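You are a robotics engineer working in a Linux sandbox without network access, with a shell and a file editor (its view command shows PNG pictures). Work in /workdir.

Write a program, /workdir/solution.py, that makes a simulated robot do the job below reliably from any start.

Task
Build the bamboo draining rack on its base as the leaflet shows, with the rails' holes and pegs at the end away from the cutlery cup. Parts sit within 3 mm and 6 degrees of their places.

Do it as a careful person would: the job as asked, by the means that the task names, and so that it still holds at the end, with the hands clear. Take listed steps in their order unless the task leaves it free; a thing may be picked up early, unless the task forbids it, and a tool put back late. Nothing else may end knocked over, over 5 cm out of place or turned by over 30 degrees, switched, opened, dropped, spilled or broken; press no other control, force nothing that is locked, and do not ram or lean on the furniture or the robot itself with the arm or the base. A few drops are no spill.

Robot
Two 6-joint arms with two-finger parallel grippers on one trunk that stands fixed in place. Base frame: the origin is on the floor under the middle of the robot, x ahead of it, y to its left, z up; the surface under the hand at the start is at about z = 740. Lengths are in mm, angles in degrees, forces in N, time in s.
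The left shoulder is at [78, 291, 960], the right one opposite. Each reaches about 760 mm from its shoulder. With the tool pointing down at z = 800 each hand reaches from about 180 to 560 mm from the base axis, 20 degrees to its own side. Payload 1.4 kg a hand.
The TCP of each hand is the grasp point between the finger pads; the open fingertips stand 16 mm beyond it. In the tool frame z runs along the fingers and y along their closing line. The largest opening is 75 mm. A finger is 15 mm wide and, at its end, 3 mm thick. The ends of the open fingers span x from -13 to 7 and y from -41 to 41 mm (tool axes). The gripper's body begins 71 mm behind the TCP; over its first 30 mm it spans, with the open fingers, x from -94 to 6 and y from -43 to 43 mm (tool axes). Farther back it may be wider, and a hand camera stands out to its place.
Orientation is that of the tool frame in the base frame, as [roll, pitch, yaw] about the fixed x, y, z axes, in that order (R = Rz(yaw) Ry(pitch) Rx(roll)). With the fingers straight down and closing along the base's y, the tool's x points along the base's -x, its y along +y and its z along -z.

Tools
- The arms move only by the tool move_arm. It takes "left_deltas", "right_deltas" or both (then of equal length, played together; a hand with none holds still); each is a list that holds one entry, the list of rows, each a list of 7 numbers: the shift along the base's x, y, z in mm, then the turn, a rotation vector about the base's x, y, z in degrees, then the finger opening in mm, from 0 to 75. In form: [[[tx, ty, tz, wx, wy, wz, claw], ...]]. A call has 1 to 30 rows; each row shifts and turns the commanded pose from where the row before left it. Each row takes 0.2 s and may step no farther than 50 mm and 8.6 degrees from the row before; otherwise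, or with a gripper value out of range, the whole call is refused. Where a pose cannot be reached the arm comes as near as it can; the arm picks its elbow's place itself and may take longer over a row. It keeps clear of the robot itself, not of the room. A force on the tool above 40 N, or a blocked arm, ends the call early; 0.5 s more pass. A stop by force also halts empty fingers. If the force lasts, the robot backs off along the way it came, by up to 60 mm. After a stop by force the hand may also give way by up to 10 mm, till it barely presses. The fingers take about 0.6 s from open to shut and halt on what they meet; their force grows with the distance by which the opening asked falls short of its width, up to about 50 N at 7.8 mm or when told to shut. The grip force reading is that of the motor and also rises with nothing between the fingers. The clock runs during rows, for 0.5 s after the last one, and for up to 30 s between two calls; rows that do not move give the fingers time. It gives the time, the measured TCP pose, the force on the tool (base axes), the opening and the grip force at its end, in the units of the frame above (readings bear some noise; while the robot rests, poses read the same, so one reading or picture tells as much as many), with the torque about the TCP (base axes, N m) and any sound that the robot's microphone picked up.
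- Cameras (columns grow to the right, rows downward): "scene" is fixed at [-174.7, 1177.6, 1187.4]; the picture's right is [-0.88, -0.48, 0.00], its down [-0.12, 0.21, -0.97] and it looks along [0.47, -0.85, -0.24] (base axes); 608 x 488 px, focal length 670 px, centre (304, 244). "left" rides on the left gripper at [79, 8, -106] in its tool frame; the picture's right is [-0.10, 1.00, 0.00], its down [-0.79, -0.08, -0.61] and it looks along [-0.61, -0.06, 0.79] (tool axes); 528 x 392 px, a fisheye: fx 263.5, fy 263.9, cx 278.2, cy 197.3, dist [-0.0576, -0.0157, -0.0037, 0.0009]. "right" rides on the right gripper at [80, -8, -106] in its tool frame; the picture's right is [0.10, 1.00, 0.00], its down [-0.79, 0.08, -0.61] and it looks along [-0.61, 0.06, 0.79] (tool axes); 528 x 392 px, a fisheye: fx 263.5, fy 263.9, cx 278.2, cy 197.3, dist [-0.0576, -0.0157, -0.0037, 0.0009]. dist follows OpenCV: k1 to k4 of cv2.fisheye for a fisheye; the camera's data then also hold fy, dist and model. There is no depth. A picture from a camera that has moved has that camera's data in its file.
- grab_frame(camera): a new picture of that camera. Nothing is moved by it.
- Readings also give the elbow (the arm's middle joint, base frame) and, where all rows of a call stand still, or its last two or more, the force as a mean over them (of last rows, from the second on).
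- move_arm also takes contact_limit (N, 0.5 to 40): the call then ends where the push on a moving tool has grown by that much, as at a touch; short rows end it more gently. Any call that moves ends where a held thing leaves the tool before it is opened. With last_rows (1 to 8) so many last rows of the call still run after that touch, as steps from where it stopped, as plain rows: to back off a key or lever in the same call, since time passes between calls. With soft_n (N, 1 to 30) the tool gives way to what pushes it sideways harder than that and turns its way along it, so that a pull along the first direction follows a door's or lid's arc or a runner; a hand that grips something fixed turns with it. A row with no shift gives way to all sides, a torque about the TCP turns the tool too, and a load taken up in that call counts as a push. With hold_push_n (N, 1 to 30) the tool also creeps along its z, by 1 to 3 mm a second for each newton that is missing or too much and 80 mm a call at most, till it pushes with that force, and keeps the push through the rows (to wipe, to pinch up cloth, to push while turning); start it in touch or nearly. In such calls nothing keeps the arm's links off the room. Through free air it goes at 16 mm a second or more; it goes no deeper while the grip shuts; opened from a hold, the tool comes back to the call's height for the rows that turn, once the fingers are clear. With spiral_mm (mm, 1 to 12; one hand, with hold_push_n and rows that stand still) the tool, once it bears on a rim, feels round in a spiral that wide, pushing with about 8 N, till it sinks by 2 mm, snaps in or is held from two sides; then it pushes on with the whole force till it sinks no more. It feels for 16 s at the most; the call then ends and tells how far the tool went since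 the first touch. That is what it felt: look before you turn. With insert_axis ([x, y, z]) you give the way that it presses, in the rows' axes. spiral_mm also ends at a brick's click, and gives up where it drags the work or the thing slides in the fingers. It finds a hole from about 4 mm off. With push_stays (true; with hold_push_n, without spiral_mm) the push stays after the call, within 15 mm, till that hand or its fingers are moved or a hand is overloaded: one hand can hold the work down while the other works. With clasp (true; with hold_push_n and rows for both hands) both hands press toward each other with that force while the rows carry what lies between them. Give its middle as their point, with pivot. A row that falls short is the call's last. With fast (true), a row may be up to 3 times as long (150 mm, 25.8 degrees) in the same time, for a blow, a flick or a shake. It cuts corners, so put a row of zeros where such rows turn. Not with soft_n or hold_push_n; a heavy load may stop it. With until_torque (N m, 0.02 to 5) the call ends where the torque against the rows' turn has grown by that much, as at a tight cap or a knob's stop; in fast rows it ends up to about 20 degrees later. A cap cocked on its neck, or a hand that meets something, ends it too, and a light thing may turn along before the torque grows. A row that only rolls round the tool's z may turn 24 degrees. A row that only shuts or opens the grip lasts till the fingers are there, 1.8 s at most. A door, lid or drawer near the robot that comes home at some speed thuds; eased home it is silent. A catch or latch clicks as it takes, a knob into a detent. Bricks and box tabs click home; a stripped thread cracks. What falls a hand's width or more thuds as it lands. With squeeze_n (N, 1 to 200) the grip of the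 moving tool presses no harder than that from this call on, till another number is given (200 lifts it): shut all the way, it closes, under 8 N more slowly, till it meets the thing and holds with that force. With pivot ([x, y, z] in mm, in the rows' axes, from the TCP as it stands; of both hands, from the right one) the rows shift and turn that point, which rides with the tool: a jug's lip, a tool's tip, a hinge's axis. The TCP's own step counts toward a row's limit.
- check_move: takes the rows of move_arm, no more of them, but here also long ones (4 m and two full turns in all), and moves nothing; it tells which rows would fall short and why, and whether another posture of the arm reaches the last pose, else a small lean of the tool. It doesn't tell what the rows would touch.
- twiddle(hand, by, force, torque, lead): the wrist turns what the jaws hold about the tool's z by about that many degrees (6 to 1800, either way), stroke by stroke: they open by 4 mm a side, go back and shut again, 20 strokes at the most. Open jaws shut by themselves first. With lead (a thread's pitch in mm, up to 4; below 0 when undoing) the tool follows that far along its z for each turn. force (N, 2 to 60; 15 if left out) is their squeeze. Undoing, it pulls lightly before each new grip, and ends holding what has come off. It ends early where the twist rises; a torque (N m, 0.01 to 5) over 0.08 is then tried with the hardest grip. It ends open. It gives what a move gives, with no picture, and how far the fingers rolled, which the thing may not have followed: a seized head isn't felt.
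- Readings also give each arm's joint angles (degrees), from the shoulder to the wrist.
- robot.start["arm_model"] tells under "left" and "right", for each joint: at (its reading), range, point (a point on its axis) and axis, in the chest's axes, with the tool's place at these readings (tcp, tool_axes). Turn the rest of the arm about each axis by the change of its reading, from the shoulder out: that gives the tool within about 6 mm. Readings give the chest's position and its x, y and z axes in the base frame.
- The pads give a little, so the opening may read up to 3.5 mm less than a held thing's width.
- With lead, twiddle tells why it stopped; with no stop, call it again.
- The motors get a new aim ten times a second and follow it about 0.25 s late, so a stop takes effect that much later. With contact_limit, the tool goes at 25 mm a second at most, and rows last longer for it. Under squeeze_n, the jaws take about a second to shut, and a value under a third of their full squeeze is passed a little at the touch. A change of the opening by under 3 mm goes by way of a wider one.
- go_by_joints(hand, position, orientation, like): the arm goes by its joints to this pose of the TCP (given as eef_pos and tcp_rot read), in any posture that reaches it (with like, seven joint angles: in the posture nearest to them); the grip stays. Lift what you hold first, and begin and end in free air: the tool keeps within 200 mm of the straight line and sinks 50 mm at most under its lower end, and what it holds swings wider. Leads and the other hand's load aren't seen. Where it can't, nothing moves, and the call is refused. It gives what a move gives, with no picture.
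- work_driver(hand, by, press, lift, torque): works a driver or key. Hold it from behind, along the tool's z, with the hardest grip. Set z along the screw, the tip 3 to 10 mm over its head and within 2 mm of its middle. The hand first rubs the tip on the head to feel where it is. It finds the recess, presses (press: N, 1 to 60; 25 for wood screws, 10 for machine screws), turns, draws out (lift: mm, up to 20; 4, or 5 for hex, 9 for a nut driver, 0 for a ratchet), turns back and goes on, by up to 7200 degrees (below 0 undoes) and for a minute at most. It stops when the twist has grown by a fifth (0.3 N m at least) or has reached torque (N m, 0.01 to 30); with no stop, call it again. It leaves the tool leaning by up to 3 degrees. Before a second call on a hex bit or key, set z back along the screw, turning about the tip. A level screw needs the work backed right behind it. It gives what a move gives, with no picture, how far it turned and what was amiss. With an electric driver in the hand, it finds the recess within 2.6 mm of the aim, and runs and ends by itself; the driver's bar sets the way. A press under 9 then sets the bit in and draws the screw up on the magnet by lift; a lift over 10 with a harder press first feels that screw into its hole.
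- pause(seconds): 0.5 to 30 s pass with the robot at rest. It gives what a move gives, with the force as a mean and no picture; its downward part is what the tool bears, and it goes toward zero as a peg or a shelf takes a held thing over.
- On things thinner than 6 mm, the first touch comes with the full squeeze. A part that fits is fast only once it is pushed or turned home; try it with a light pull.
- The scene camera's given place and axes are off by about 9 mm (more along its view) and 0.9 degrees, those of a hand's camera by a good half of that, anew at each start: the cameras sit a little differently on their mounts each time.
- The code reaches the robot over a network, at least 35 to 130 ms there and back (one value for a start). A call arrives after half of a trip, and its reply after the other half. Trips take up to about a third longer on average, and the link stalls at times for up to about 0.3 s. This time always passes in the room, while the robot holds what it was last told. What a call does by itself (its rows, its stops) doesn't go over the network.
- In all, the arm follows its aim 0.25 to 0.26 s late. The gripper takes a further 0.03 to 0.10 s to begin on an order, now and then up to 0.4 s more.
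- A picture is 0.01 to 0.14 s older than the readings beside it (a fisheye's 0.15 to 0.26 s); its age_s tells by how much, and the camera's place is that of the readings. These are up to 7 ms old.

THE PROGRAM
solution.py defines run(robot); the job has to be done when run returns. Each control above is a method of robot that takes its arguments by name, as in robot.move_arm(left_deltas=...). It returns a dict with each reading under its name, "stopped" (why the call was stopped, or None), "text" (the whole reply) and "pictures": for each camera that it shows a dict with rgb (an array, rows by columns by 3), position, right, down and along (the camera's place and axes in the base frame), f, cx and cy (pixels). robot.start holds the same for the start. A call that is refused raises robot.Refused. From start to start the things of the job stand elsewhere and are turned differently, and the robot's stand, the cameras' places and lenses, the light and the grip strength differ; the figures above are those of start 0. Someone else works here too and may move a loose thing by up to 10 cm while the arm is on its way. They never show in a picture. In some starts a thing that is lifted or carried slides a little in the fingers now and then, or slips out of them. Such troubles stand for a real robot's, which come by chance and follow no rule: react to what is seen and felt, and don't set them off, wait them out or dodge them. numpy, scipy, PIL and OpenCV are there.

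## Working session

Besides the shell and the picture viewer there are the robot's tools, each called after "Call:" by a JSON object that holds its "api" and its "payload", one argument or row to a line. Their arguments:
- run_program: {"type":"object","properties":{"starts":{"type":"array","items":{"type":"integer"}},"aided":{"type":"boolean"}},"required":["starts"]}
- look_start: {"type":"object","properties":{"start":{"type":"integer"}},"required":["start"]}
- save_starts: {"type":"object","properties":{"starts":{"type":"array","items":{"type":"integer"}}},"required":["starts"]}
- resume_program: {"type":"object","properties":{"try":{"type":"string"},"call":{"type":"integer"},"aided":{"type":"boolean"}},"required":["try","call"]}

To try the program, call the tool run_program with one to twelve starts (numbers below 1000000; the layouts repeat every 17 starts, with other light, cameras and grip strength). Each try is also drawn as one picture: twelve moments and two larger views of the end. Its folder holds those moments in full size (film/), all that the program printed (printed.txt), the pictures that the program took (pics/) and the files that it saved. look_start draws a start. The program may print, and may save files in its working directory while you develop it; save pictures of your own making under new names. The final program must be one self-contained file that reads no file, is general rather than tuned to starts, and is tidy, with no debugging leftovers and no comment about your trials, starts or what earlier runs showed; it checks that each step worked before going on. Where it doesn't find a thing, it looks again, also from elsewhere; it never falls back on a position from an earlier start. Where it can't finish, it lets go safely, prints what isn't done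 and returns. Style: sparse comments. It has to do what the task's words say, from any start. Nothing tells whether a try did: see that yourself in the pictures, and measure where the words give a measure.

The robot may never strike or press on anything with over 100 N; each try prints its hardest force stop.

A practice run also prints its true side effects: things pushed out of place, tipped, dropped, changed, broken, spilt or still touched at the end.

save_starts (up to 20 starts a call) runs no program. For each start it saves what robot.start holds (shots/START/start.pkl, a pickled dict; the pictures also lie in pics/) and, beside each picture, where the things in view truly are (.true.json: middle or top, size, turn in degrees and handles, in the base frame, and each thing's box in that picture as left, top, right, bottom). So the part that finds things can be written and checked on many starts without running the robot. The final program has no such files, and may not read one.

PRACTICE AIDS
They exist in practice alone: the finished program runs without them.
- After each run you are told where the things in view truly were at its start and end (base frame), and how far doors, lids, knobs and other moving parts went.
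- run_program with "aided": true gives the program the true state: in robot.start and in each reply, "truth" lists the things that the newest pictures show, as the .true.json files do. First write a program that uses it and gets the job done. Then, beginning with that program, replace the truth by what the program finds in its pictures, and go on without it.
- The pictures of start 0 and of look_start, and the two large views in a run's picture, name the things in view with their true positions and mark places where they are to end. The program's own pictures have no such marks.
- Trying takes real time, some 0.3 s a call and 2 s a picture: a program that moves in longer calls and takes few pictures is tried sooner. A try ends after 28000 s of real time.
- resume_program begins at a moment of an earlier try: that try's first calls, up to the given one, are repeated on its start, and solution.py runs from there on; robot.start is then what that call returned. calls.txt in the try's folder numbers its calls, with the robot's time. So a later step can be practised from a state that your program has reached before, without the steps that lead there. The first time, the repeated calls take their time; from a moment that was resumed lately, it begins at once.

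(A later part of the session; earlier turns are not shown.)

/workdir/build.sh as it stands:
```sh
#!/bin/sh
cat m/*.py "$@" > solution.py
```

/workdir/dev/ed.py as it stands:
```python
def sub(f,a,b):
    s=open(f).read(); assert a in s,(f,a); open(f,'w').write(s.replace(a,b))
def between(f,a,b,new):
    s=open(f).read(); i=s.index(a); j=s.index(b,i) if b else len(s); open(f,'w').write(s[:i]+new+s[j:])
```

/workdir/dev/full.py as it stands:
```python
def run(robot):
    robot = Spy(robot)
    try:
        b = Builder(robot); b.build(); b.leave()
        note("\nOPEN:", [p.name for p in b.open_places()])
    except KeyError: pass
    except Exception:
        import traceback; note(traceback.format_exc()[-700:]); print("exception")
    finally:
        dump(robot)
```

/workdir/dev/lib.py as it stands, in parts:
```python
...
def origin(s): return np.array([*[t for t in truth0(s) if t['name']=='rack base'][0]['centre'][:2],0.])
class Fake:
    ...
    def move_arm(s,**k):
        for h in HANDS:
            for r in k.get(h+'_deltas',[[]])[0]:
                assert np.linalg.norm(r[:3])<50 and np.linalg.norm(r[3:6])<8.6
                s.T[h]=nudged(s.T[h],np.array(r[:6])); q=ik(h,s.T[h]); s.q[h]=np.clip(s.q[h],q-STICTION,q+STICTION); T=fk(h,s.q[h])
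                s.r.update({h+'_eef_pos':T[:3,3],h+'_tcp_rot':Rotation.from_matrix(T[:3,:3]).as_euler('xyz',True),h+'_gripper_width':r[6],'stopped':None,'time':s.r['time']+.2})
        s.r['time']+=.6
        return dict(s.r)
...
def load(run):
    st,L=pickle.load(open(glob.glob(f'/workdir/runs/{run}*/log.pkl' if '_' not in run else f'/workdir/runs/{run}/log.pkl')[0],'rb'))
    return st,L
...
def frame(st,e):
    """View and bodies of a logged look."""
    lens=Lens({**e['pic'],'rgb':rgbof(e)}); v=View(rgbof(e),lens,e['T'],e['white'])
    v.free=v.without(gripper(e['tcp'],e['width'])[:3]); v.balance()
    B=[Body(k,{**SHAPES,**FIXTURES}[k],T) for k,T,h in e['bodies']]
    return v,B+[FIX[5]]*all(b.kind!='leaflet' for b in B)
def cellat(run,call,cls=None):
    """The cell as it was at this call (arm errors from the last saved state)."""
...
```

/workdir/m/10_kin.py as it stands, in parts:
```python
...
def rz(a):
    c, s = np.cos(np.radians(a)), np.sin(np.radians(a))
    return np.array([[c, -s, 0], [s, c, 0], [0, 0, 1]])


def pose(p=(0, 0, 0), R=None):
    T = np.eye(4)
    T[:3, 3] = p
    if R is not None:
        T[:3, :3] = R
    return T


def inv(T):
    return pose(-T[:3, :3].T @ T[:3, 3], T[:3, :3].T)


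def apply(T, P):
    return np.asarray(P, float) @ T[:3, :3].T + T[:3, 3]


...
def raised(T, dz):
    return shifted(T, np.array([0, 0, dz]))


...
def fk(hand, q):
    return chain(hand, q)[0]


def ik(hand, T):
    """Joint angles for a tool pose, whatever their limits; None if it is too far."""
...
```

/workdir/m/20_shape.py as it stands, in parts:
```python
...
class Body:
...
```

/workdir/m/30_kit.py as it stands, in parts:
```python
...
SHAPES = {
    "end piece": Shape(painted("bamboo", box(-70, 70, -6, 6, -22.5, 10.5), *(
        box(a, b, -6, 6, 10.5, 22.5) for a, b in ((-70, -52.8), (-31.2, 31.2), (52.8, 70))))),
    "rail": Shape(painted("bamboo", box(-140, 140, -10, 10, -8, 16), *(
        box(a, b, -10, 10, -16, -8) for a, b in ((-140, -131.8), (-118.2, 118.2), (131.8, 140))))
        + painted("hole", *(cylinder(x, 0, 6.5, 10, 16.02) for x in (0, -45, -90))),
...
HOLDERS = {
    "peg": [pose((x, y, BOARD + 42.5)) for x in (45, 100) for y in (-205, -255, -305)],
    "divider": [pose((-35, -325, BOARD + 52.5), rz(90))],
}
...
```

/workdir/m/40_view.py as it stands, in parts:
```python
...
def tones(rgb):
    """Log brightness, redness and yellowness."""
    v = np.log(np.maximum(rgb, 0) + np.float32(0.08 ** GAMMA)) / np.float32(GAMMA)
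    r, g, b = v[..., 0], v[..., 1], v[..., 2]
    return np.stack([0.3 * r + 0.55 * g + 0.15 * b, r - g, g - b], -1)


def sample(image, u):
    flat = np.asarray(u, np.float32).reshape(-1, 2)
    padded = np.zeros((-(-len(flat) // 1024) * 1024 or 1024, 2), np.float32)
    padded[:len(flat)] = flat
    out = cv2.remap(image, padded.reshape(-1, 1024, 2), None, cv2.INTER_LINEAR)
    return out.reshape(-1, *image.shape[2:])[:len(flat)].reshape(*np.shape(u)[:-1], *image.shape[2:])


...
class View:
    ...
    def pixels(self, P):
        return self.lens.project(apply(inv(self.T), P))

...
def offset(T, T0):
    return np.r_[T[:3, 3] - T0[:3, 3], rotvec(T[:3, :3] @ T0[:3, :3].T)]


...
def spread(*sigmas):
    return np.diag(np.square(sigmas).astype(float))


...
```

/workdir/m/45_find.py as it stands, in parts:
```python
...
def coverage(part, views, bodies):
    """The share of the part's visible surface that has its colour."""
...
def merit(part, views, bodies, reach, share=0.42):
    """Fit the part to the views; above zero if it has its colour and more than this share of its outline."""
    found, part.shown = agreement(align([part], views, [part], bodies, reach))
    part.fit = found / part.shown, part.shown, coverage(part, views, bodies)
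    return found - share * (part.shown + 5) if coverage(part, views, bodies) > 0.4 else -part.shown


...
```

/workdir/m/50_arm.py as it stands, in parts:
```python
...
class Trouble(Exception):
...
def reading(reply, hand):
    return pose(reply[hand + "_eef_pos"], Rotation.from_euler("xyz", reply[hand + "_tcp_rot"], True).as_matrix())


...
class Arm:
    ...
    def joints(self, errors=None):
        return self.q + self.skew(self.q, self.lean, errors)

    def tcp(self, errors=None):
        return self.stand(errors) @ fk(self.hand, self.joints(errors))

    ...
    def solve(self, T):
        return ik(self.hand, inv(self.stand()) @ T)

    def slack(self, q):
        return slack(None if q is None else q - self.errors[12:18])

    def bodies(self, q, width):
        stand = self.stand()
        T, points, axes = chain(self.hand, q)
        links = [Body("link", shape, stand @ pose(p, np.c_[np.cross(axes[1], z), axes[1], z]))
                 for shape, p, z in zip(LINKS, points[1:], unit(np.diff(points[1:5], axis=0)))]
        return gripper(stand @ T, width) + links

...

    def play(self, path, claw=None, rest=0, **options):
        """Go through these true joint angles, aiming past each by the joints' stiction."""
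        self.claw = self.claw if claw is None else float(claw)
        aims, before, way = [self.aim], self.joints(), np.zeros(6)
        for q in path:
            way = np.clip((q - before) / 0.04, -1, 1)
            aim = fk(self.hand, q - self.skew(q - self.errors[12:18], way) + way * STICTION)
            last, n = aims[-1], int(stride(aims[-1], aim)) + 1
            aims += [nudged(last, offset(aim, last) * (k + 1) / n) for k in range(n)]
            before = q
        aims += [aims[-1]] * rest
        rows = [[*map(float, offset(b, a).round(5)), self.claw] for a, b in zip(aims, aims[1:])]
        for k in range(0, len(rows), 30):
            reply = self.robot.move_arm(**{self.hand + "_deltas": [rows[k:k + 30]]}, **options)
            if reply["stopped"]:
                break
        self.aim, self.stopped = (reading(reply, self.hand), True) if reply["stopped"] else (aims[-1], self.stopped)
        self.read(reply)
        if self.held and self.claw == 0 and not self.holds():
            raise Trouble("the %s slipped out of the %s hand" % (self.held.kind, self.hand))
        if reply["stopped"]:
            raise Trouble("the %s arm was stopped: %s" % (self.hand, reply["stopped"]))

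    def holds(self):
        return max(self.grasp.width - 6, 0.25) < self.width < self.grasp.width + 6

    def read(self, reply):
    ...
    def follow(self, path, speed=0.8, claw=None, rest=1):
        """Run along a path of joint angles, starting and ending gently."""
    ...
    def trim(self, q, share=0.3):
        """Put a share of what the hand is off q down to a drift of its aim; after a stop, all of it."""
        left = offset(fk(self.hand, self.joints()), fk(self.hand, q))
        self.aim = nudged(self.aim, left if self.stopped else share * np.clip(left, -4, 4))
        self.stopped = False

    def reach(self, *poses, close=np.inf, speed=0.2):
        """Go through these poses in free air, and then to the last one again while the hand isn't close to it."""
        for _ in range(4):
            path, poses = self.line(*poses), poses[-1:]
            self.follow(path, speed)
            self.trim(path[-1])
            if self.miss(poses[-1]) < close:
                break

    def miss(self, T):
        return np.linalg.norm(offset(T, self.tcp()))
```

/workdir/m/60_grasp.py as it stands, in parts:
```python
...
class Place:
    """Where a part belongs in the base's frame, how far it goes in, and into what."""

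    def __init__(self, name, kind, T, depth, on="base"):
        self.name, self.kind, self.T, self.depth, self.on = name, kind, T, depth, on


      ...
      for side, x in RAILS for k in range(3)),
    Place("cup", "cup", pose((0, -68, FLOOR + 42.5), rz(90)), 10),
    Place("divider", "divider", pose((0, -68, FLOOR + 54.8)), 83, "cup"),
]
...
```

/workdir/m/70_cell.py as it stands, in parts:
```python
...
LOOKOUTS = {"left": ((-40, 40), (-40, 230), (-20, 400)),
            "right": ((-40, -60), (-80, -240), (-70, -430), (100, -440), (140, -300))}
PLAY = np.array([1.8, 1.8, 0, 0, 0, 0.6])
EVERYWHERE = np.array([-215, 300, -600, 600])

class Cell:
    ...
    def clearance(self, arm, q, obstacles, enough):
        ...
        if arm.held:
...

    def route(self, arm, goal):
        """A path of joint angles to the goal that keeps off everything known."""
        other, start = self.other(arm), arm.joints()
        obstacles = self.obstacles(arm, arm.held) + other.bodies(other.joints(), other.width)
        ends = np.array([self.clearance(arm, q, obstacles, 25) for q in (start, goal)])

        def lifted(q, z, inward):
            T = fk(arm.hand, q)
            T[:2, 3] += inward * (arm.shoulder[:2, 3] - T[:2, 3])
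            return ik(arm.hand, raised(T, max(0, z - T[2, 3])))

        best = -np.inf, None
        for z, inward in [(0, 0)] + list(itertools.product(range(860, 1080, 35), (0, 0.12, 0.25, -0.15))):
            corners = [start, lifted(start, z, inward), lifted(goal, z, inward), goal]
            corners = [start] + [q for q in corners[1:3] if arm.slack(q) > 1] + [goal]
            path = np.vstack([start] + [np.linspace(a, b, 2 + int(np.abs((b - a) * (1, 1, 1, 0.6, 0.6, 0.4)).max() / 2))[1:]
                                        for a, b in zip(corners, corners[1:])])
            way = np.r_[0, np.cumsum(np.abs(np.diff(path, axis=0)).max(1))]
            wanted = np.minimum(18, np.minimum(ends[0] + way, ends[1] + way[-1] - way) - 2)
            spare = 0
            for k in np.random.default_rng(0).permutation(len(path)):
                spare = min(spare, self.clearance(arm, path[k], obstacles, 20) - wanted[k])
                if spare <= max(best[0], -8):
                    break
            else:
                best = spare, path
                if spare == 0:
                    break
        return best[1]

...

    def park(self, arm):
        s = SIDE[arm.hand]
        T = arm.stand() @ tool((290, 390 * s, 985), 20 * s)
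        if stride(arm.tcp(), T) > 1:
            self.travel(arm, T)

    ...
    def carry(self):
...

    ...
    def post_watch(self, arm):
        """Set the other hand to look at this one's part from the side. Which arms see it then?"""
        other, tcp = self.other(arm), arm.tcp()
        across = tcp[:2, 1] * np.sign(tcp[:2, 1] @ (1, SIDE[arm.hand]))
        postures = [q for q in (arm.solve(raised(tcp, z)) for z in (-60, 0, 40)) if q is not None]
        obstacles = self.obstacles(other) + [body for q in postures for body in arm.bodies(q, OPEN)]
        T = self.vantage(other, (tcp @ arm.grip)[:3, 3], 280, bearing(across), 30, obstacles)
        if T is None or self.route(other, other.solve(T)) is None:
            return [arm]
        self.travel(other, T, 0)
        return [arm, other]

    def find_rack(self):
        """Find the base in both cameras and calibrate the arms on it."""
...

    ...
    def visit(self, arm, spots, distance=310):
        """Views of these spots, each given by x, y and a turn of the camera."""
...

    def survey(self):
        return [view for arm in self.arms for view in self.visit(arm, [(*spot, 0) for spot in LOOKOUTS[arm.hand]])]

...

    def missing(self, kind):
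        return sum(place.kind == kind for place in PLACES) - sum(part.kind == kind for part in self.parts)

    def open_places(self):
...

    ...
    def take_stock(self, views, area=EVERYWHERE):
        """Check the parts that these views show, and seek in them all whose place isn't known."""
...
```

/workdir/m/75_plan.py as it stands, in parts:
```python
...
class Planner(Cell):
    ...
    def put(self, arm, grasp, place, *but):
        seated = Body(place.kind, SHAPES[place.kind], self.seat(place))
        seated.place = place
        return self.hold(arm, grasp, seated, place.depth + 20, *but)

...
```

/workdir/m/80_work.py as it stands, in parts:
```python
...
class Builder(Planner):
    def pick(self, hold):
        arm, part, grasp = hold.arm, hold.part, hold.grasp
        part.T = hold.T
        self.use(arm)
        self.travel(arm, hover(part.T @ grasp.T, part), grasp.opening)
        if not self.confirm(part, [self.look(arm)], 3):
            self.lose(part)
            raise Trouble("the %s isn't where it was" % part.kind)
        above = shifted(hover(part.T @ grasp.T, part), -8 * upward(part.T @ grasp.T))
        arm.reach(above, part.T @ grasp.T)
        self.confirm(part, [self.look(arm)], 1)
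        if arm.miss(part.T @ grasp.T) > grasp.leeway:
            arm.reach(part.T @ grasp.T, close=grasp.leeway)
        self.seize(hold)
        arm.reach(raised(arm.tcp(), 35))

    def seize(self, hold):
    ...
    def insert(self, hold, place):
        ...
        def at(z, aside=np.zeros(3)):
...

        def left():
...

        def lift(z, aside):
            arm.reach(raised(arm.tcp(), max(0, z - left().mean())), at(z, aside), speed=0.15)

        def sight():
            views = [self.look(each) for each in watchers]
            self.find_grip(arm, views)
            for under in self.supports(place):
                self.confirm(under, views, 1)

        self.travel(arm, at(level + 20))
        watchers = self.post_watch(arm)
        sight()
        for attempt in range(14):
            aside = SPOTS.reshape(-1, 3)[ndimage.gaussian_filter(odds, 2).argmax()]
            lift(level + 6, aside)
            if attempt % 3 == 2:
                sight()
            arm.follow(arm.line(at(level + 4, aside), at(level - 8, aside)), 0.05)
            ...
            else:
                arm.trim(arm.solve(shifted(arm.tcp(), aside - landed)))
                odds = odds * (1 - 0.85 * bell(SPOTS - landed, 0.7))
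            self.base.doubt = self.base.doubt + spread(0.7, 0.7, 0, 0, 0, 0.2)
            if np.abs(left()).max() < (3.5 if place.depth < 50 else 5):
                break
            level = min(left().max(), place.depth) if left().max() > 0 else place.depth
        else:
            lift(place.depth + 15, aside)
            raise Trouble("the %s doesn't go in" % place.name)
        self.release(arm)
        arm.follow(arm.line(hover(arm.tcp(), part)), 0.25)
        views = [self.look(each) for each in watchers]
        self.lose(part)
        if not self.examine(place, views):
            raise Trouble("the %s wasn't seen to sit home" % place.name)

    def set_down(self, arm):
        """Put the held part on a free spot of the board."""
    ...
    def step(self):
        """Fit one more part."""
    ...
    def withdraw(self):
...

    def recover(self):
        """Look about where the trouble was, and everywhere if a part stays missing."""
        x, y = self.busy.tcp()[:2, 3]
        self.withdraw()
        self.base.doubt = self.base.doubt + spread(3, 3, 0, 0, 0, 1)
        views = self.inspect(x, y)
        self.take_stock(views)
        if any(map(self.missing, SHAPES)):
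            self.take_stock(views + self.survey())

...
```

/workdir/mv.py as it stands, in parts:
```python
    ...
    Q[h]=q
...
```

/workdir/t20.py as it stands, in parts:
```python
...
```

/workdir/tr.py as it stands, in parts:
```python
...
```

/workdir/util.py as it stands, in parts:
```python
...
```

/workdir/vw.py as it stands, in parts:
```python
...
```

```bash
cd /workdir && cat > e.py <<'E'
exec(open('dev/ed.py').read())
between('m/70_cell.py','    def route(self','    def park(self','''    def route(self, arm, goal, margin=18):
        """A path of joint angles to the goal that keeps off everything known, or None."""
        other, start, rng = self.other(arm), arm.joints(), np.random.default_rng(0)
        obstacles = self.obstacles(arm, arm.held) + other.bodies(other.joints(), other.width)
        ends = [self.clearance(arm, q, obstacles, margin + 2) for q in (start, goal)]

        def lifted(q, z, inward):
            T = fk(arm.hand, q)
            T[:2, 3] += inward * (arm.shoulder[:2, 3] - T[:2, 3])
            above = ik(arm.hand, raised(T, max(0, z - T[2, 3])))
            return above if arm.slack(above) > 1 else q

        def candidates():
            for z, inward in [(0, 0), *itertools.product(range(860, 1080, 35), (0, 0.12, 0.25, -0.15))]:
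                yield [lifted(q, z, inward) for q in (start, goal)]
            for _ in range(300):
                if least > 3:
                    tries = detour + rng.normal(size=(2, 6)) * rng.choice((0, 3, 10), (2, 1))
                    yield [q if arm.slack(q) > 1 else before for q, before in zip(tries, detour)]

        least, detour, best = np.inf, None, None
        for vias in candidates():
            corners = [start, *vias, goal]
            path = np.vstack([np.linspace(a, b, 2 + int(np.abs((b - a) * SWEEP).max() / 2))
                              for a, b in zip(corners, corners[1:])])
            way = np.r_[0, np.cumsum(np.abs(np.diff(path, axis=0)).max(1))]
            wanted, lack = np.minimum(margin, np.minimum(ends[0] + way, ends[1] + way[-1] - way) - 2), 0
            for k in rng.permutation(len(path)):
                lack = max(lack, wanted[k] - self.clearance(arm, path[k], obstacles, margin))
                if lack >= least:
                    break
            else:
                least, detour, best = lack, vias, path
                if lack == 0:
                    break
        return best if least < 8 else None

    def travel(self, arm, T, claw=None, margin=18):
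        goal = arm.solve(T)
        path = None if arm.slack(goal) < 0 else self.route(arm, goal, margin)
        if path is None:
            raise Trouble("no free way for the %s arm" % arm.hand)
        arm.follow(path, 0.6 if arm.held else 0.85, claw)
        arm.trim(goal, 0.15)

''')
sub('m/70_cell.py','EVERYWHERE =','SWEEP = np.array([1, 1, 1, 0.6, 0.6, 0.4])\nEVERYWHERE =')
sub('m/70_cell.py','''self.route(other, other.solve(T)) is None:
            return [arm]
        self.travel(other, T, 0)''','''self.route(other, other.solve(T), 34) is None:
            return [arm]
        self.travel(other, T, 0, 34)''')
between('m/50_arm.py','''        for k in range(0, len(rows), 30):''','    def holds','''        for k in range(0, len(rows), 30):
            reply = self.robot.move_arm(**{self.hand + "_deltas": [rows[k:k + 30]]})
            stop = reply["stopped"] or "out of reach" * ("out of reach" in reply["text"])
            if stop:
                break
        self.aim, self.stopped = (reading(reply, self.hand), True) if stop else (aims[-1], self.stopped)
        self.read(reply)
        if self.held and self.claw == 0 and not self.holds():
            raise Trouble("the %s slipped out of the %s hand" % (self.held.kind, self.hand))
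        if stop:
            raise Trouble("the %s arm was stopped: %s" % (self.hand, stop))

''')
sub('m/50_arm.py','rest=0, **options)','rest=0)')
between('m/50_arm.py','''        self.stopped = False

    def reach''','    def reach','''        expected, self.stopped = self.stopped, np.linalg.norm(left[:3]) > 20
        if self.stopped and not expected:
            raise Trouble("the %s arm didn't get to its place" % self.hand)

''')
E
python e.py; sed -i 's/^print(c.route.*/t=time.time(); p=c.route(arm,goal); print(p is None,time.time()-t); print([round(c.clearance(arm,q,obs,25)) for q in p])/' t20.py; python t20.py | tail -2
cat > t21.py <<'E'
exec(open('dev/lib.py').read())
M=[]
for f in sorted(glob.glob('runs/01[23]*/log.pkl')):
    st,L=pickle.load(open(f,'rb'))
    m=[(round(np.linalg.norm(offset(e['got'],e['want'])[:3])),i+1) for i,(n,k,e) in enumerate(L) if 'want' in e]
    print(f[5:-8],sorted(m)[-6:])
c,st,L=cellat('013_start39',52); arm=c.arms[1]
part=min(c.parts,key=lambda p:np.linalg.norm(p.T[:3,3]-L[47][2].get('tcp',L[47][2].get('got'))[:3,3]))
arm.held=part; e=L[53][2]; arm.grip=inv(e['tcp'])@[b[1] for b in e['bodies'] if b[2]][0]; arm.claw=0; c.carry()
t=time.time(); print(len(c.post_watch(arm)),time.time()-t)
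E
python t21.py
```

```text
False 0.254915714263916
[14, 22, 25, 25, 25, 25, 25, 25, 25, 25, 25, 25, 25, 25, 25, 25, 25, 25, 25, 25, 25, 25, 25, 25, 25, 25, 25, 25, 25, 25, 25, 25, 25, 25, 25, 25, 25, 25, 25, 25, 25, 25, 25, 12]
012_start0 [(14, 492), (14, 494), (14, 519), (14, 520), (15, 426), (15, 498)]
012_start12 [(13, 779), (14, 305), (14, 688), (16, 388), (17, 323), (17, 416)]
012_start3 [(8, 447), (9, 261), (9, 318), (9, 338), (9, 442), (10, 361)]
012_start9 [(8, 316), (8, 318), (9, 185), (9, 321), (10, 204), (11, 44)]
013_start0 [(8, 213), (8, 216), (8, 260), (9, 236), (9, 241), (9, 281)]
013_start29 [(9, 148), (9, 184), (9, 187), (9, 274), (10, 294), (12, 103)]
013_start39 [(83, 67), (149, 72), (150, 76), (161, 74), (165, 69), (167, 78)]
013_start42 [(10, 289), (11, 31), (26, 254), (39, 260), (40, 258), (52, 259)]Traceback (most recent call last):
  File "/workdir/t21.py", line 10, in <module>
    t=time.time(); print(len(c.post_watch(arm)),time.time()-t)
                             ~~~~~~~~~~~~^^^^^
  File "/workdir/m/70_cell.py", line 159, in post_watch
    self.travel(other, T, 0, 34)
    ~~~~~~~~~~~^^^^^^^^^^^^^^^^^
  File "/workdir/m/70_cell.py", line 76, in travel
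    arm.trim(goal, 0.15)
    ~~~~~~~~^^^^^^^^^^^^
  File "/workdir/m/50_arm.py", line 199, in trim
    raise Trouble("the %s arm didn't get to its place" % self.hand)
Trouble: the left arm didn't get to its place
```

```bash
cd /workdir && python mv.py 013_start42 243 275 v; python tr.py 013_start42 243 275; python vw.py 013_start42 249 256 257 266 -r
```

```text
243 r 7 [ 0. -0. 39.] [1.1 0.1 2.2] [ 0.3   0.38 -0.1 ] [-0.06 -9.08  8.96] 31.6 
246 l 14 [-38. 271.  16.] [-1.  -0.6 -2.1] [ 1.25 -1.61  0.91] [ 26.75 -36.8   59.58] 0.0 
247 r 19 [-119. -317.  -45.] [0.2 0.4 2.7] [-0.56  0.31 -0.35] [-49.53  78.98 -14.73] 71.6 
249 r 9 [  1.  -1. -40.] [-1.3  1.   0.2] [ 0.46  0.6  -0.7 ] [ 5.79  4.68 -9.45] 71.6 
251 r 2 [ 0.38  0.6  -0.65] [ 0.08  0.   -0.04] 51.4 
252 r 9 [-0. -0. 35.] [-0.3 -0.5  0.5] [-1.12 -0.6   0.51] [-4.65 -4.75  9.4 ] 51.4 
253 r 30 [ 0.6  -0.68  0.43] [ 30.28 -73.2   41.92] 51.4 
254 r 13 [162. 230.  -1.] [-4.8 -6.1 24.3] [ 2.95  2.02 -4.5 ] [ 21.82  -7.81 -14.35] 51.4 
255 l 14 [  65. -361.  -36.] [ 0.  -0.3  1.1] [-0.42 -0.04 -0.42] [ -5.26  24.17 -65.29] 0.0 
258 r 9 [  6.   6. -40.] [-6.2 -4.6 39. ] [ 3.75  4.08 -7.13] [-0.22  0.72 -0.79] 51.4 
259 r 26 [  6.   5. -53.] [-6.3 -4.5 51.7] [ 5.32  3.4  -7.83] [-1.15  2.34 -1.93] 51.4 
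260 r 9 [  6.   5. -38.] [-5.1 -3.1 38.9] [ 4.64  2.48 -6.34] [ 1.34 -2.71  1.84] 51.4 
261 r 26 [  5.   3. -53.] [3.8 3.7 7.5] [ 0.86  2.11 -2.55] [ 4.23  2.13 -6.27] 51.4 
262 r 7 [-4. -4.  6.] [ 3.1  1.9 -3.1] [-1.62  1.55 -1.44] [ 0.06 -0.85  1.25] 51.4 
265 r 16 [ -3.  -1. -11.] [2.6 3.1 8.6] [ 0.9   1.73 -1.95] [-1.09  2.75 -2.58] 51.4 
266 r 5 [-3. -3.  6.] [-1.3 -3.3 -3.7] [-1.15  0.3  -0.23] [-0.29 -0.17  1.94] 51.4 
267 r 11 [  1.   3. -10.] [ 1.3  0.6 -1.1] [-0.14  1.42 -1.56] [ 0.74  1.31 -2.85] 51.4 
268 r 6 [-1. -0. -9.] [0.1 1.2 9.1] [ 0.47  1.17 -2.13] [-0.68  1.44 -1.2 ] 51.4 
269 r 2 [0. 0. 0.] [-1.5  0.5  0.1] [ 0.25 -0.5  -0.42] [-0.22  0.24  0.05] 51.4 
270 r 2 [ 0.15  0.3  -0.64] [ 0.09 -0.79  0.22] 72.3 
271 r 7 [-1. -0. 35.] [ 2.  -0.1  0. ] [-0.1  -0.82  0.49] [-0.89 -6.59  7.05] 72.3 
274 l 14 [-63. 362.  37.] [ 0.1  0.6 -2.3] [ 0.98 -1.4   0.88] [  5.64 -24.51  65.34] 0.0 
275 r 11 [ -38. -246.   14.] [ 0.7  2.2 -1.8] [ 0.87  0.28 -0.55] [-30.02  48.57 -10.03] 22.8 
244 peg  -40.9 1.7 837.1 up 0.1 -0.2 yaw 0.0 | -41 1 837 t0 y150 foot 795 0.67 0.00
245 peg  -41.2 46.2 837.9 up 0.3 0.5 yaw -0.2 | -41 46 837 t0 y135 foot 795 0.61 0.00
248 cup  -148.3 -333.4 794.4 up -0.0 0.1 yaw -50.7 | -148 -333 794 t0 y129 foot 752 0.53 0.00
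250 cup  -147.8 -333.8 794.5 up -0.0 0.1 yaw -50.7 | -148 -333 794 t0 y129 foot 752 0.53 0.00
256 cup H -5.9 -73.9 855.3 up 0.9 -0.6 yaw 88.9 | -6 -74 855 t1 y-91 foot 812 0.59 0.00
257 cup H -5.9 -73.9 855.3 up 0.9 -0.6 yaw 88.9 | -6 -74 855 t1 y-91 foot 812 0.63 0.00
263 cup H 3.3 -66.2 810.8 up 0.6 0.0 yaw 89.9 | 3 -67 810 t1 y-90 foot 766 0.64 0.00
264 cup H 3.3 -66.2 810.8 up 0.6 0.0 yaw 89.9 | 3 -67 810 t1 y-90 foot 766 0.63 0.00
272 cup  1.7 -66.0 799.7 up -0.4 -0.1 yaw 90.3 | 1 -67 798 t0 y-90 foot 756 0.55 0.00
273 peg  -39.9 1.1 838.0 up 0.2 0.4 yaw 0.1 | -40 1 837 t0 y149 foot 795 0.65 0.00
```

View /workdir/v/a.png

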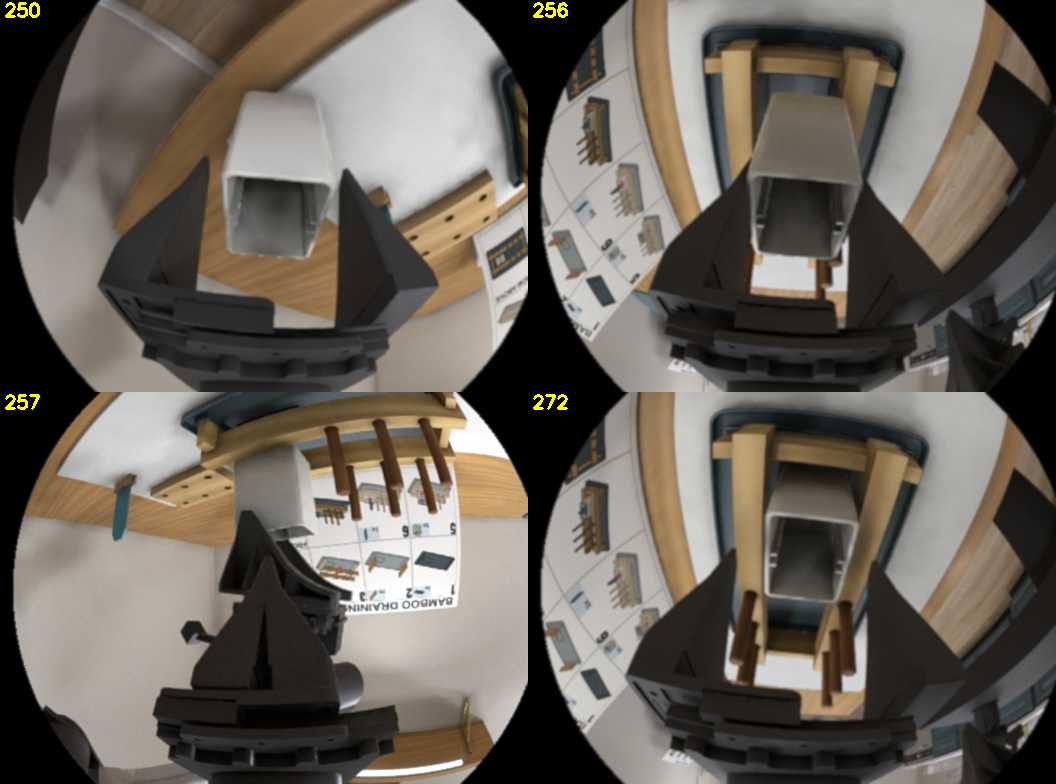

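```bash
cd /workdir && cat > t22.py <<'E'
exec(open('dev/lib.py').read())
for run in sys.argv[1:]:
    st,L=load(run); o=origin(int(run.split('start')[1])); out=[]
    I=[i for i,(n,k,e) in enumerate(L) if 'T' in e]
    for i in I[:-40:8]+I[-40:][::1]:
        e=L[i][2]; t=[t for t in e['truth'] or [] if t['name']=='cup divider']
        if not t: continue
        p=t[0]['centre']-o
        T=pose((p[0],p[1],812)) if abs(p[1]+68)<4 and p[2]<814 else HOLDERS['divider'][0] if abs(p[1]+325)<2 and p[2]<806 else None
        if T is None or T[1,3]<-300 and i>I[-40]: continue
        v,B=frame(st,e); B=[b for b in B if b.kind!='divider']; d=Body('divider',SHAPES['divider'],T,spread(1,1,.5,1,1,1))
        m=merit(d,[v],B+[d],5,.25)
        P=apply(d.T,[(x,0,z) for x in (-8,0,8) for z in (38,42,46)]); c=np.median(tones(sample(v.rgb,v.pixels(P))),0)
        if d.shown>8: out.append('%d%s %.2f %d %.2f %s'%(i+1,'h' if T[1,3]<-300 else 'c',*d.fit,c.round(2)))
    print(run,' | '.join(out))
E
python t22.py 013_start39 013_start0 013_start42 013_start29 | sed 's/  */ /g'
```

```text
013_start39 8h 0.68 21 0.38 [-0.84 -0.28 0.01] | 26h 0.78 36 0.94 [-1.09 -0.45 -0.02] | 114h 0.67 21 0.45 [-0.96 -0.28 0. ] | 165h 0.58 22 0.13 [-0.55 -0.15 0.03] | 184h 0.67 32 0.93 [-1.12 -0.4 -0.01] | 264h 0.86 51 0.85 [-0.65 -0.48 -0.06] | 296h 0.78 20 0.38 [-1.01 -0.26 0.02] | 378c 0.58 36 0.29 [-0.89 -0.37 -0.03] | 379c 0.83 14 0.95 [-0.95 -0.5 -0.03] | 382c 0.59 28 0.16 [-0.81 -0.26 -0.04] | 384c 0.53 38 0.35 [-1.43 -0.36 0.04] | 386c 0.51 25 0.21 [-0.66 -0.28 -0.04] | 388c 0.61 34 0.36 [-1.45 -0.42 0.04] | 391c 0.46 38 0.45 [-0.92 -0.52 -0.04] | 393c 0.61 33 0.41 [-0.82 -0.42 -0.05] | 395c 0.72 27 0.54 [-1.16 -0.54 -0.05] | 397c 0.77 12 0.72 [-1.02 -0.54 -0.05] | 402c 0.58 29 0.16 [-1.33 -0.25 0.06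] | 404c 0.57 23 0.50 [-1.53 -0.41 0.04] | 406c 0.50 10 0.58 [-1.36 -0.42 0.04]
013_start0 8h 0.72 21 0.55 [-0.83 -0.29 0. ] | 27h 0.68 42 0.92 [-1.07 -0.53 -0.02] | 54h 0.82 25 0.94 [-0.84 -0.39 -0.03] | 285c 0.60 31 0.66 [-0.92 -0.36 -0.04] | 286c 0.86 14 0.90 [-1.01 -0.53 -0.05] | 289c 0.54 24 0.61 [-1.04 -0.31 -0.01] | 291c 0.50 37 0.35 [-1.47 -0.35 0.04]
013_start42 8h 0.75 21 0.67 [-0.87 -0.31 -0.01] | 108h 0.49 15 0.53 [-1.33 0.04 0.04] | 293c 0.73 30 0.73 [-1.08 -0.4 -0.06] | 294c 0.70 16 0.93 [-0.97 -0.5 -0.06] | 297c 0.53 24 0.79 [-1.01 -0.35 -0.04] | 299c 0.43 36 0.31 [-1.4 -0.34 0.03]
013_start29 8h 0.68 21 0.44 [-1.04 -0.27 0.02] | 26h 0.74 47 0.80 [-1.07 -0.31 0. ] | 135h 0.64 15 0.03 [-0.68 -0.1 0.03] | 161h 0.47 15 0.00 [-0.48 -0.06 0.04] | 298c 0.67 28 0.60 [-1.08 -0.39 -0.05] | 299c 0.86 13 0.95 [-0.91 -0.48 -0.04] | 302c 0.50 23 0.79 [-0.84 -0.41 -0.03] | 304c 0.49 33 0.28 [-1.31 -0.33 0.03]
```

```bash
cd /workdir && cat > e.py <<'E'
exec(open('dev/ed.py').read())
between('m/60_grasp.py','    """Where a part belongs','RAILS =','''    """Where a part belongs in the base's frame, how far it goes in, into what, and from how high."""

    def __init__(self, name, kind, T, depth, on="base", over=20):
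        self.name, self.kind, self.T, self.depth, self.on, self.rise = name, kind, T, depth, on, depth + over


''')
sub('m/60_grasp.py','rz(90)), 10),','rz(90)), 10, over=62),')
sub('m/60_grasp.py','FLOOR + 54.8)), 83','FLOOR + 56)), 82')
sub('m/75_plan.py','place.depth + 20','place.rise')
sub('m/80_work.py','at(level + 20))','at(place.rise))')
sub('m/80_work.py','lift(place.depth + 15, aside)','lift(place.rise, aside)')
sub('m/80_work.py','''            arm.reach(raised(arm.tcp(), max(0, z - left().mean())), at(z, aside), speed=0.15)''','''            now = left().mean()
            first = raised(arm.tcp(), z - now) if z > now else at(0.85 * now + 0.15 * z, aside)
            arm.reach(first, at(z, aside), speed=0.15)''')
sub('m/80_work.py','''            arm.reach(part.T @ grasp.T, close=grasp.leeway)
''','''            arm.reach(part.T @ grasp.T, close=grasp.leeway)
        if arm.miss(part.T @ grasp.T) > 2.5 * grasp.leeway:
            raise Trouble("the %s hand doesn't get round the %s" % (arm.hand, part.kind))
''')
sub('m/45_find.py','''    return found - share * (part.shown + 5) if coverage(part, views, bodies) > 0.4 else -part.shown''','''    edge_on = part.kind == "divider" and part.T[2, 2] > 0.9
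    coloured = coverage(part, views, bodies) > (0.1 if edge_on else share)
    return found - share * (part.shown + 5) if coloured else -part.shown''')
between('m/50_arm.py','''        self.claw = self.claw if claw is None''','        for q in path:','''        aims, before = [self.aim], self.joints()
''')
between('m/50_arm.py','''        rows = [[*map''','        for k in range(0, len(rows)','''        claws = [self.claw] * max(0, len(aims) // 2 - 1)
        self.claw = self.claw if claw is None else float(claw)
        rows = [[*map(float, offset(b, a).round(5)), opening]
                for a, b, opening in zip(aims, aims[1:], claws + [self.claw] * len(aims))]
''')
sub('m/50_arm.py','aiming past each by the joints\' stiction."""','aiming past each by the stiction; set the claw halfway."""')
between('m/70_cell.py','    def survey(self)','    def missing','''    def survey(self, turn=0):
        return [view for arm in self.arms for view in self.visit(arm, [(*spot, turn) for spot in LOOKOUTS[arm.hand]])]

    def inspect(self, x, y, turn):
        """Views of one spot from several sides."""
        arms = sorted(self.arms, key=lambda arm: arm is not self.busy)
        return [view for arm in arms for view in self.visit(arm, [(x, y, turn - 40), (x, y, turn + 40)], 290)]

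''')
between('m/80_work.py','    def recover(self)','','''    def recover(self, turn):
        """Look about where the trouble was, and everywhere if a part stays missing."""
        x, y = self.busy.tcp()[:2, 3]
        self.withdraw()
        self.base.doubt = self.base.doubt + spread(3, 3, 0, 0, 0, 1)
        views = self.inspect(x, y, turn / 2)
        self.take_stock(views)
        if any(map(self.missing, SHAPES)):
            self.take_stock(views + self.survey(turn))

    def build(self):
        self.find_rack()
        for attempt in range(14):
            try:
                if attempt:
                    self.recover(45 * np.sin(2.4 * attempt))
                else:
                    self.take_stock(self.survey())
                while self.open_places():
                    self.step()
                    if not self.open_places():
                        self.take_stock(self.visit(self.busy, [(0, -30, -30), (0, 30, 30)], 330))
                return
            except Trouble as trouble:
                print(trouble)

    def leave(self):
        """Put down what is still held, and take the hands away."""
        for arm in self.arms * 3:
            try:
                self.withdraw()
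                if arm.held:
                    self.set_down(arm)
                self.park(arm)
            except Trouble as trouble:
                print(trouble)
''')
open('m/90_run.py','w').write('''

def run(robot):
    builder = Builder(robot)
    try:
        builder.build()
    except (robot.Refused, ValueError) as error:
        print("can't go on:", error)
    builder.leave()
    left = ", ".join(place.name for place in builder.open_places())
    print("not fitted: " + left if left else "the rack is built")
''')
E
python e.py; cat t7.py | head -30; python t7.py 18 22 23 24 25 26 27 28 2>&1 | tail -12 | cut -c1-200
```

```text
exec(open('dev/lib.py').read())
for s in map(int,sys.argv[1:]):
    V,B=survey(s); K=list(FIX); t=time.time(); o=[]
    for kind,Ts in HOLDERS.items():
        K+=[Body(kind,SHAPES[kind],T,spread(2,2,.5,2,2,2)) for T in Ts]
    for p in K[len(FIX):]: merit(p,nearest_views(V,p.T),K,6); o.append(p.fit)
    print(s,'holders',np.min(o,0))
    for kind in ('rail','rail','end piece','end piece','cup','end piece'):
        p=seek(kind,V,K,[],EVERYWHERE)
        if p is None: print('   none',kind,end=''); continue
        b=min((b for b in B if b.kind==kind),key=lambda b:np.linalg.norm(b.T[:3,3]-p.T[:3,3]))
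        e=min((offset(p.T,b.T@pose(R=f)) for f in FLIPS[:1 if kind=='rail' else 4]),key=np.linalg.norm)
        if np.abs(e).max()>1.5: print('  ',kind,np.round(e,1),np.array(p.fit),b.tilt,round(p.T[2,2],1))
        K.append(p)
    print(' t',round(time.time()-t))
   none end piece t 21
25 holders [ 0.65 61.06  0.73]
   end piece [ 0.8 -1.2 -0.4 -0.4  6.8  0.2] [  0.71 188.19   0.81] 7 1.0
   none end piece t 19
26 holders [ 0.61 58.83  0.78]
   none end piece t 22
27 holders [ 0.59 53.29  0.77]
   rail [ 0.6  1.1  1.3 -4.7 -0.2 -0.5] [  0.8  370.68   0.98] 5 1.0
   none end piece t 25
28 holders [ 0.62 52.33  0.85]
   rail [-0.  -0.2  1.1 -5.7 -0.8  0.2] [  0.73 337.52   0.94] 5 1.0
   none end piece t 17
```

```bash
cd /workdir && cat t9.py; (python t9.py 2 4 6 7 10 11 > /tmp/a.txt 2>&1 &  python t9.py 13 14 15 16 5 0 > /tmp/b.txt 2>&1; wait); cat /tmp/a.txt /tmp/b.txt | cut -c1-330
```

```text
exec(open('dev/lib.py').read())
def setup(s,cls=Planner):
    st=pickle.load(open(f'shots/{s}/start.pkl','rb')); c=cls(Fake(st))
    for a in c.arms: a.frame=pose(-origin(s))
    for t in truth0(s):
        if t['name'] in KIND:
            k=KIND[t['name']]; c.parts.append(Body(k,SHAPES[k],pose((*(t['centre']-origin(s))[:2],np.mean(t['foot_top_z'])),rz(t['yaw'])@rx(int(os.environ.get('F',90)) if t['tilt']>80 else 0))))
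    return c
def desc(h):
    T=h.T@h.grasp.T; return '%s t%d y%d c%.0f'%(h.arm.hand[0],np.degrees(np.arctan2(-T[2,0],-T[2,2])),np.degrees(np.arctan2(-T[0,1],T[1,1])),h.cost)
if __name__=='__main__':
  Planner.seat=lambda s,p:p.T
  for s in map(int,sys.argv[1:]):
    c=setup(s); print('==',s,end=' '); t=time.time()
    for pl in PLACES[:int(os.environ.get('N',12))]:
        parts=[p for p in c.parts if p.kind==pl.kind and not p.place]
        _,pl,hs=c.choose(parts,[q for q in PLACES if q.kind==pl.kind and not any(p.place is q for p in c.parts)][:1 if pl.kind=='peg' else 2])
        if hs is None: print('NONE',pl.name); continue
        p=hs[0].part; h=hs[-1]; a=h.arm; c.use(a); p.T=raised(h.T,pl.depth+20); c.parts.remove(p); c.travel(a,p.T@h.grasp.T,h.grasp.width); c.parts.append(p); a.held,a.grip,a.grasp=p,inv(h.grasp.T),h.grasp
        w=c.post_watch(a); d=p.T[:3,3]-w[-1].camera()[:3,3]; a.held=None
        p.T,p.place=pl.T,pl; print(' '+p.kind[0]+'%d'%hs[0].grasp.width,'>'.join(map(desc,hs)) if os.environ.get('V') else ''.join(h.arm.hand[0] for h in hs)+'%d'%sum(h.cost for h in hs),'w%.1f'%abs(unit(d)@a.tcp()[:3,1]) if len(w)>1 else 'NOW',end=';')
    print(' t',round(time.time()-t))
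== 2  e12 ll5 w0.9; e62 rr7 w0.6; r20 ll0 w0.9; r20 ll1 w1.0; p12 rr4 w0.9; p12 rr4 w0.9; p12 rr3 w0.9; p12 rr3 w0.9; p12 rr3 w0.9; p12 rr2 w1.0; c2 rr6 w0.8; d3 rr3 w1.0; t 16
== 4  e12 ll0 w0.9; e12 ll1 w0.9; r20 ll0 w0.6; r20 ll1 w0.8; p12 ll3 w0.9; p12 ll3 w0.9; p12 ll3 w0.9; p12 ll4 w0.9; p12 ll4 w0.9; p12 ll5 w0.9; c52 ll7 w0.9; d3 ll5 w1.0; t 12
== 6  e12 rr1 w0.9; e62 rr10 w0.9; r20 ll1 w0.9; r20 llrrll15 w0.9; p12 rr3 w0.9; p12 rr2 w1.0; p12 rr2 w0.9; p12 rr2 w0.9; p12 rr2 w0.9; p12 rr2 w0.9; c52 rr4 w0.9; d3 rr3 w0.9; t 29
== 7  e12 rr0 w1.0; e45 rrll9 w0.9; r20 ll0 w0.6; r20 ll0 w0.9; p12 ll3 w0.9; p12 ll4 w0.9; p12 ll4 w1.0; p12 rr3 w0.8; p12 rr2 w0.8; p12 rr2 w1.0; c2 rr7 w0.9; d3 rr3 w1.0; t 18
== 10  e12 rr1 w1.0; e17 rrll14 w0.9; r20 ll0 w0.6; r20 ll1 w0.6; p12 ll3 w0.9; p12 ll4 w0.9; p12 ll4 w0.9; p12 ll5 w0.9; p12 rr3 w0.9; p12 rr3 w0.9; c2 rr7 w0.9; d3 rr4 w1.0; t 16
== 11  e12 ll0 w0.9; e12 rr0 w0.9; r20 ll0 w0.6; r20 ll0 w0.9; p12 ll4 w0.9; p12 ll5 w0.9; p12 rr3 w0.9; p12 rr3 w0.9; p12 rr3 w0.9; p12 rr2 w0.9; c52 rr5 w0.9; d3 rr3 w1.0; t 18
== 13  e12 rr0 w0.9; e17 rr15 w0.7; r20 ll0 w0.9; r20 ll6 w0.8; p12 rr4 w0.9; p12 rr3 w0.9; p12 rr3 w1.0; p12 rr3 w0.8; p12 rr2 w0.9; p12 rr2 w0.9; c52 rr4 w0.9; d3 rr3 w1.0; t 19
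== 14  e12 ll1 w0.9; e62 ll7 w0.9; r20 ll0 w0.6; r20 ll0 w0.6; p12 ll2 w0.9; p12 ll3 w1.0; p12 ll3 w1.0; p12 ll4 w0.9; p12 ll4 w0.9; p12 rr2 w0.8; c52 rr6 w0.9; d3 rr3 w1.0; t 17
== 15  e12 rr1 w1.0; e12 ll4 w0.9; r20 ll0 w0.9; r20 ll0 w0.6; p12 ll4 w0.9; p12 ll5 w0.9; p12 rr3 w0.9; p12 rr3 w0.9; p12 rr3 w0.9; p12 rr2 w0.9; c52 rr5 w0.9; d3 rr3 w1.0; t 15
== 16  e12 rr0 w0.9; e12 ll4 w0.9; r20 ll0 w0.8; r20 ll1 w1.0; p12 rr4 w0.9; p12 rr4 w0.9; p12 rr3 w0.9; p12 rr3 w0.9; p12 rr3 w0.9; p12 rr2 w1.0; c2 rr6 w0.8; d3 rr3 w1.0; t 12
== 5  e62 rr7 w0.9; e62 ll9 w0.6; r20 ll0 w0.6; r20 ll1 w0.8; p12 ll2 w0.9; p12 ll3 w1.0; p12 ll3 w1.0; p12 ll4 w0.9; p12 ll4 w0.9; p12 rr2 w0.8; c52 rr5 w0.9; d3 rr3 w1.0; t 19
== 0  e12 ll4 w0.9; e62 rr12 w0.9; r20 ll0 w0.6; r20 ll0 w0.6; p12 ll4 w0.9; p12 ll5 w0.9; p12 ll6 w0.9; p12 ll7 w0.9; p12 rr4 w0.9; p12 rr3 w0.9; c2 rr8 w0.9; d3 rr6 w1.0; t 15
```

```bash
cd /workdir && ./build.sh dev/hooks.py dev/full.py && python -c "import ast;ast.parse(open('solution.py').read())"
```

```text
(no output)
```

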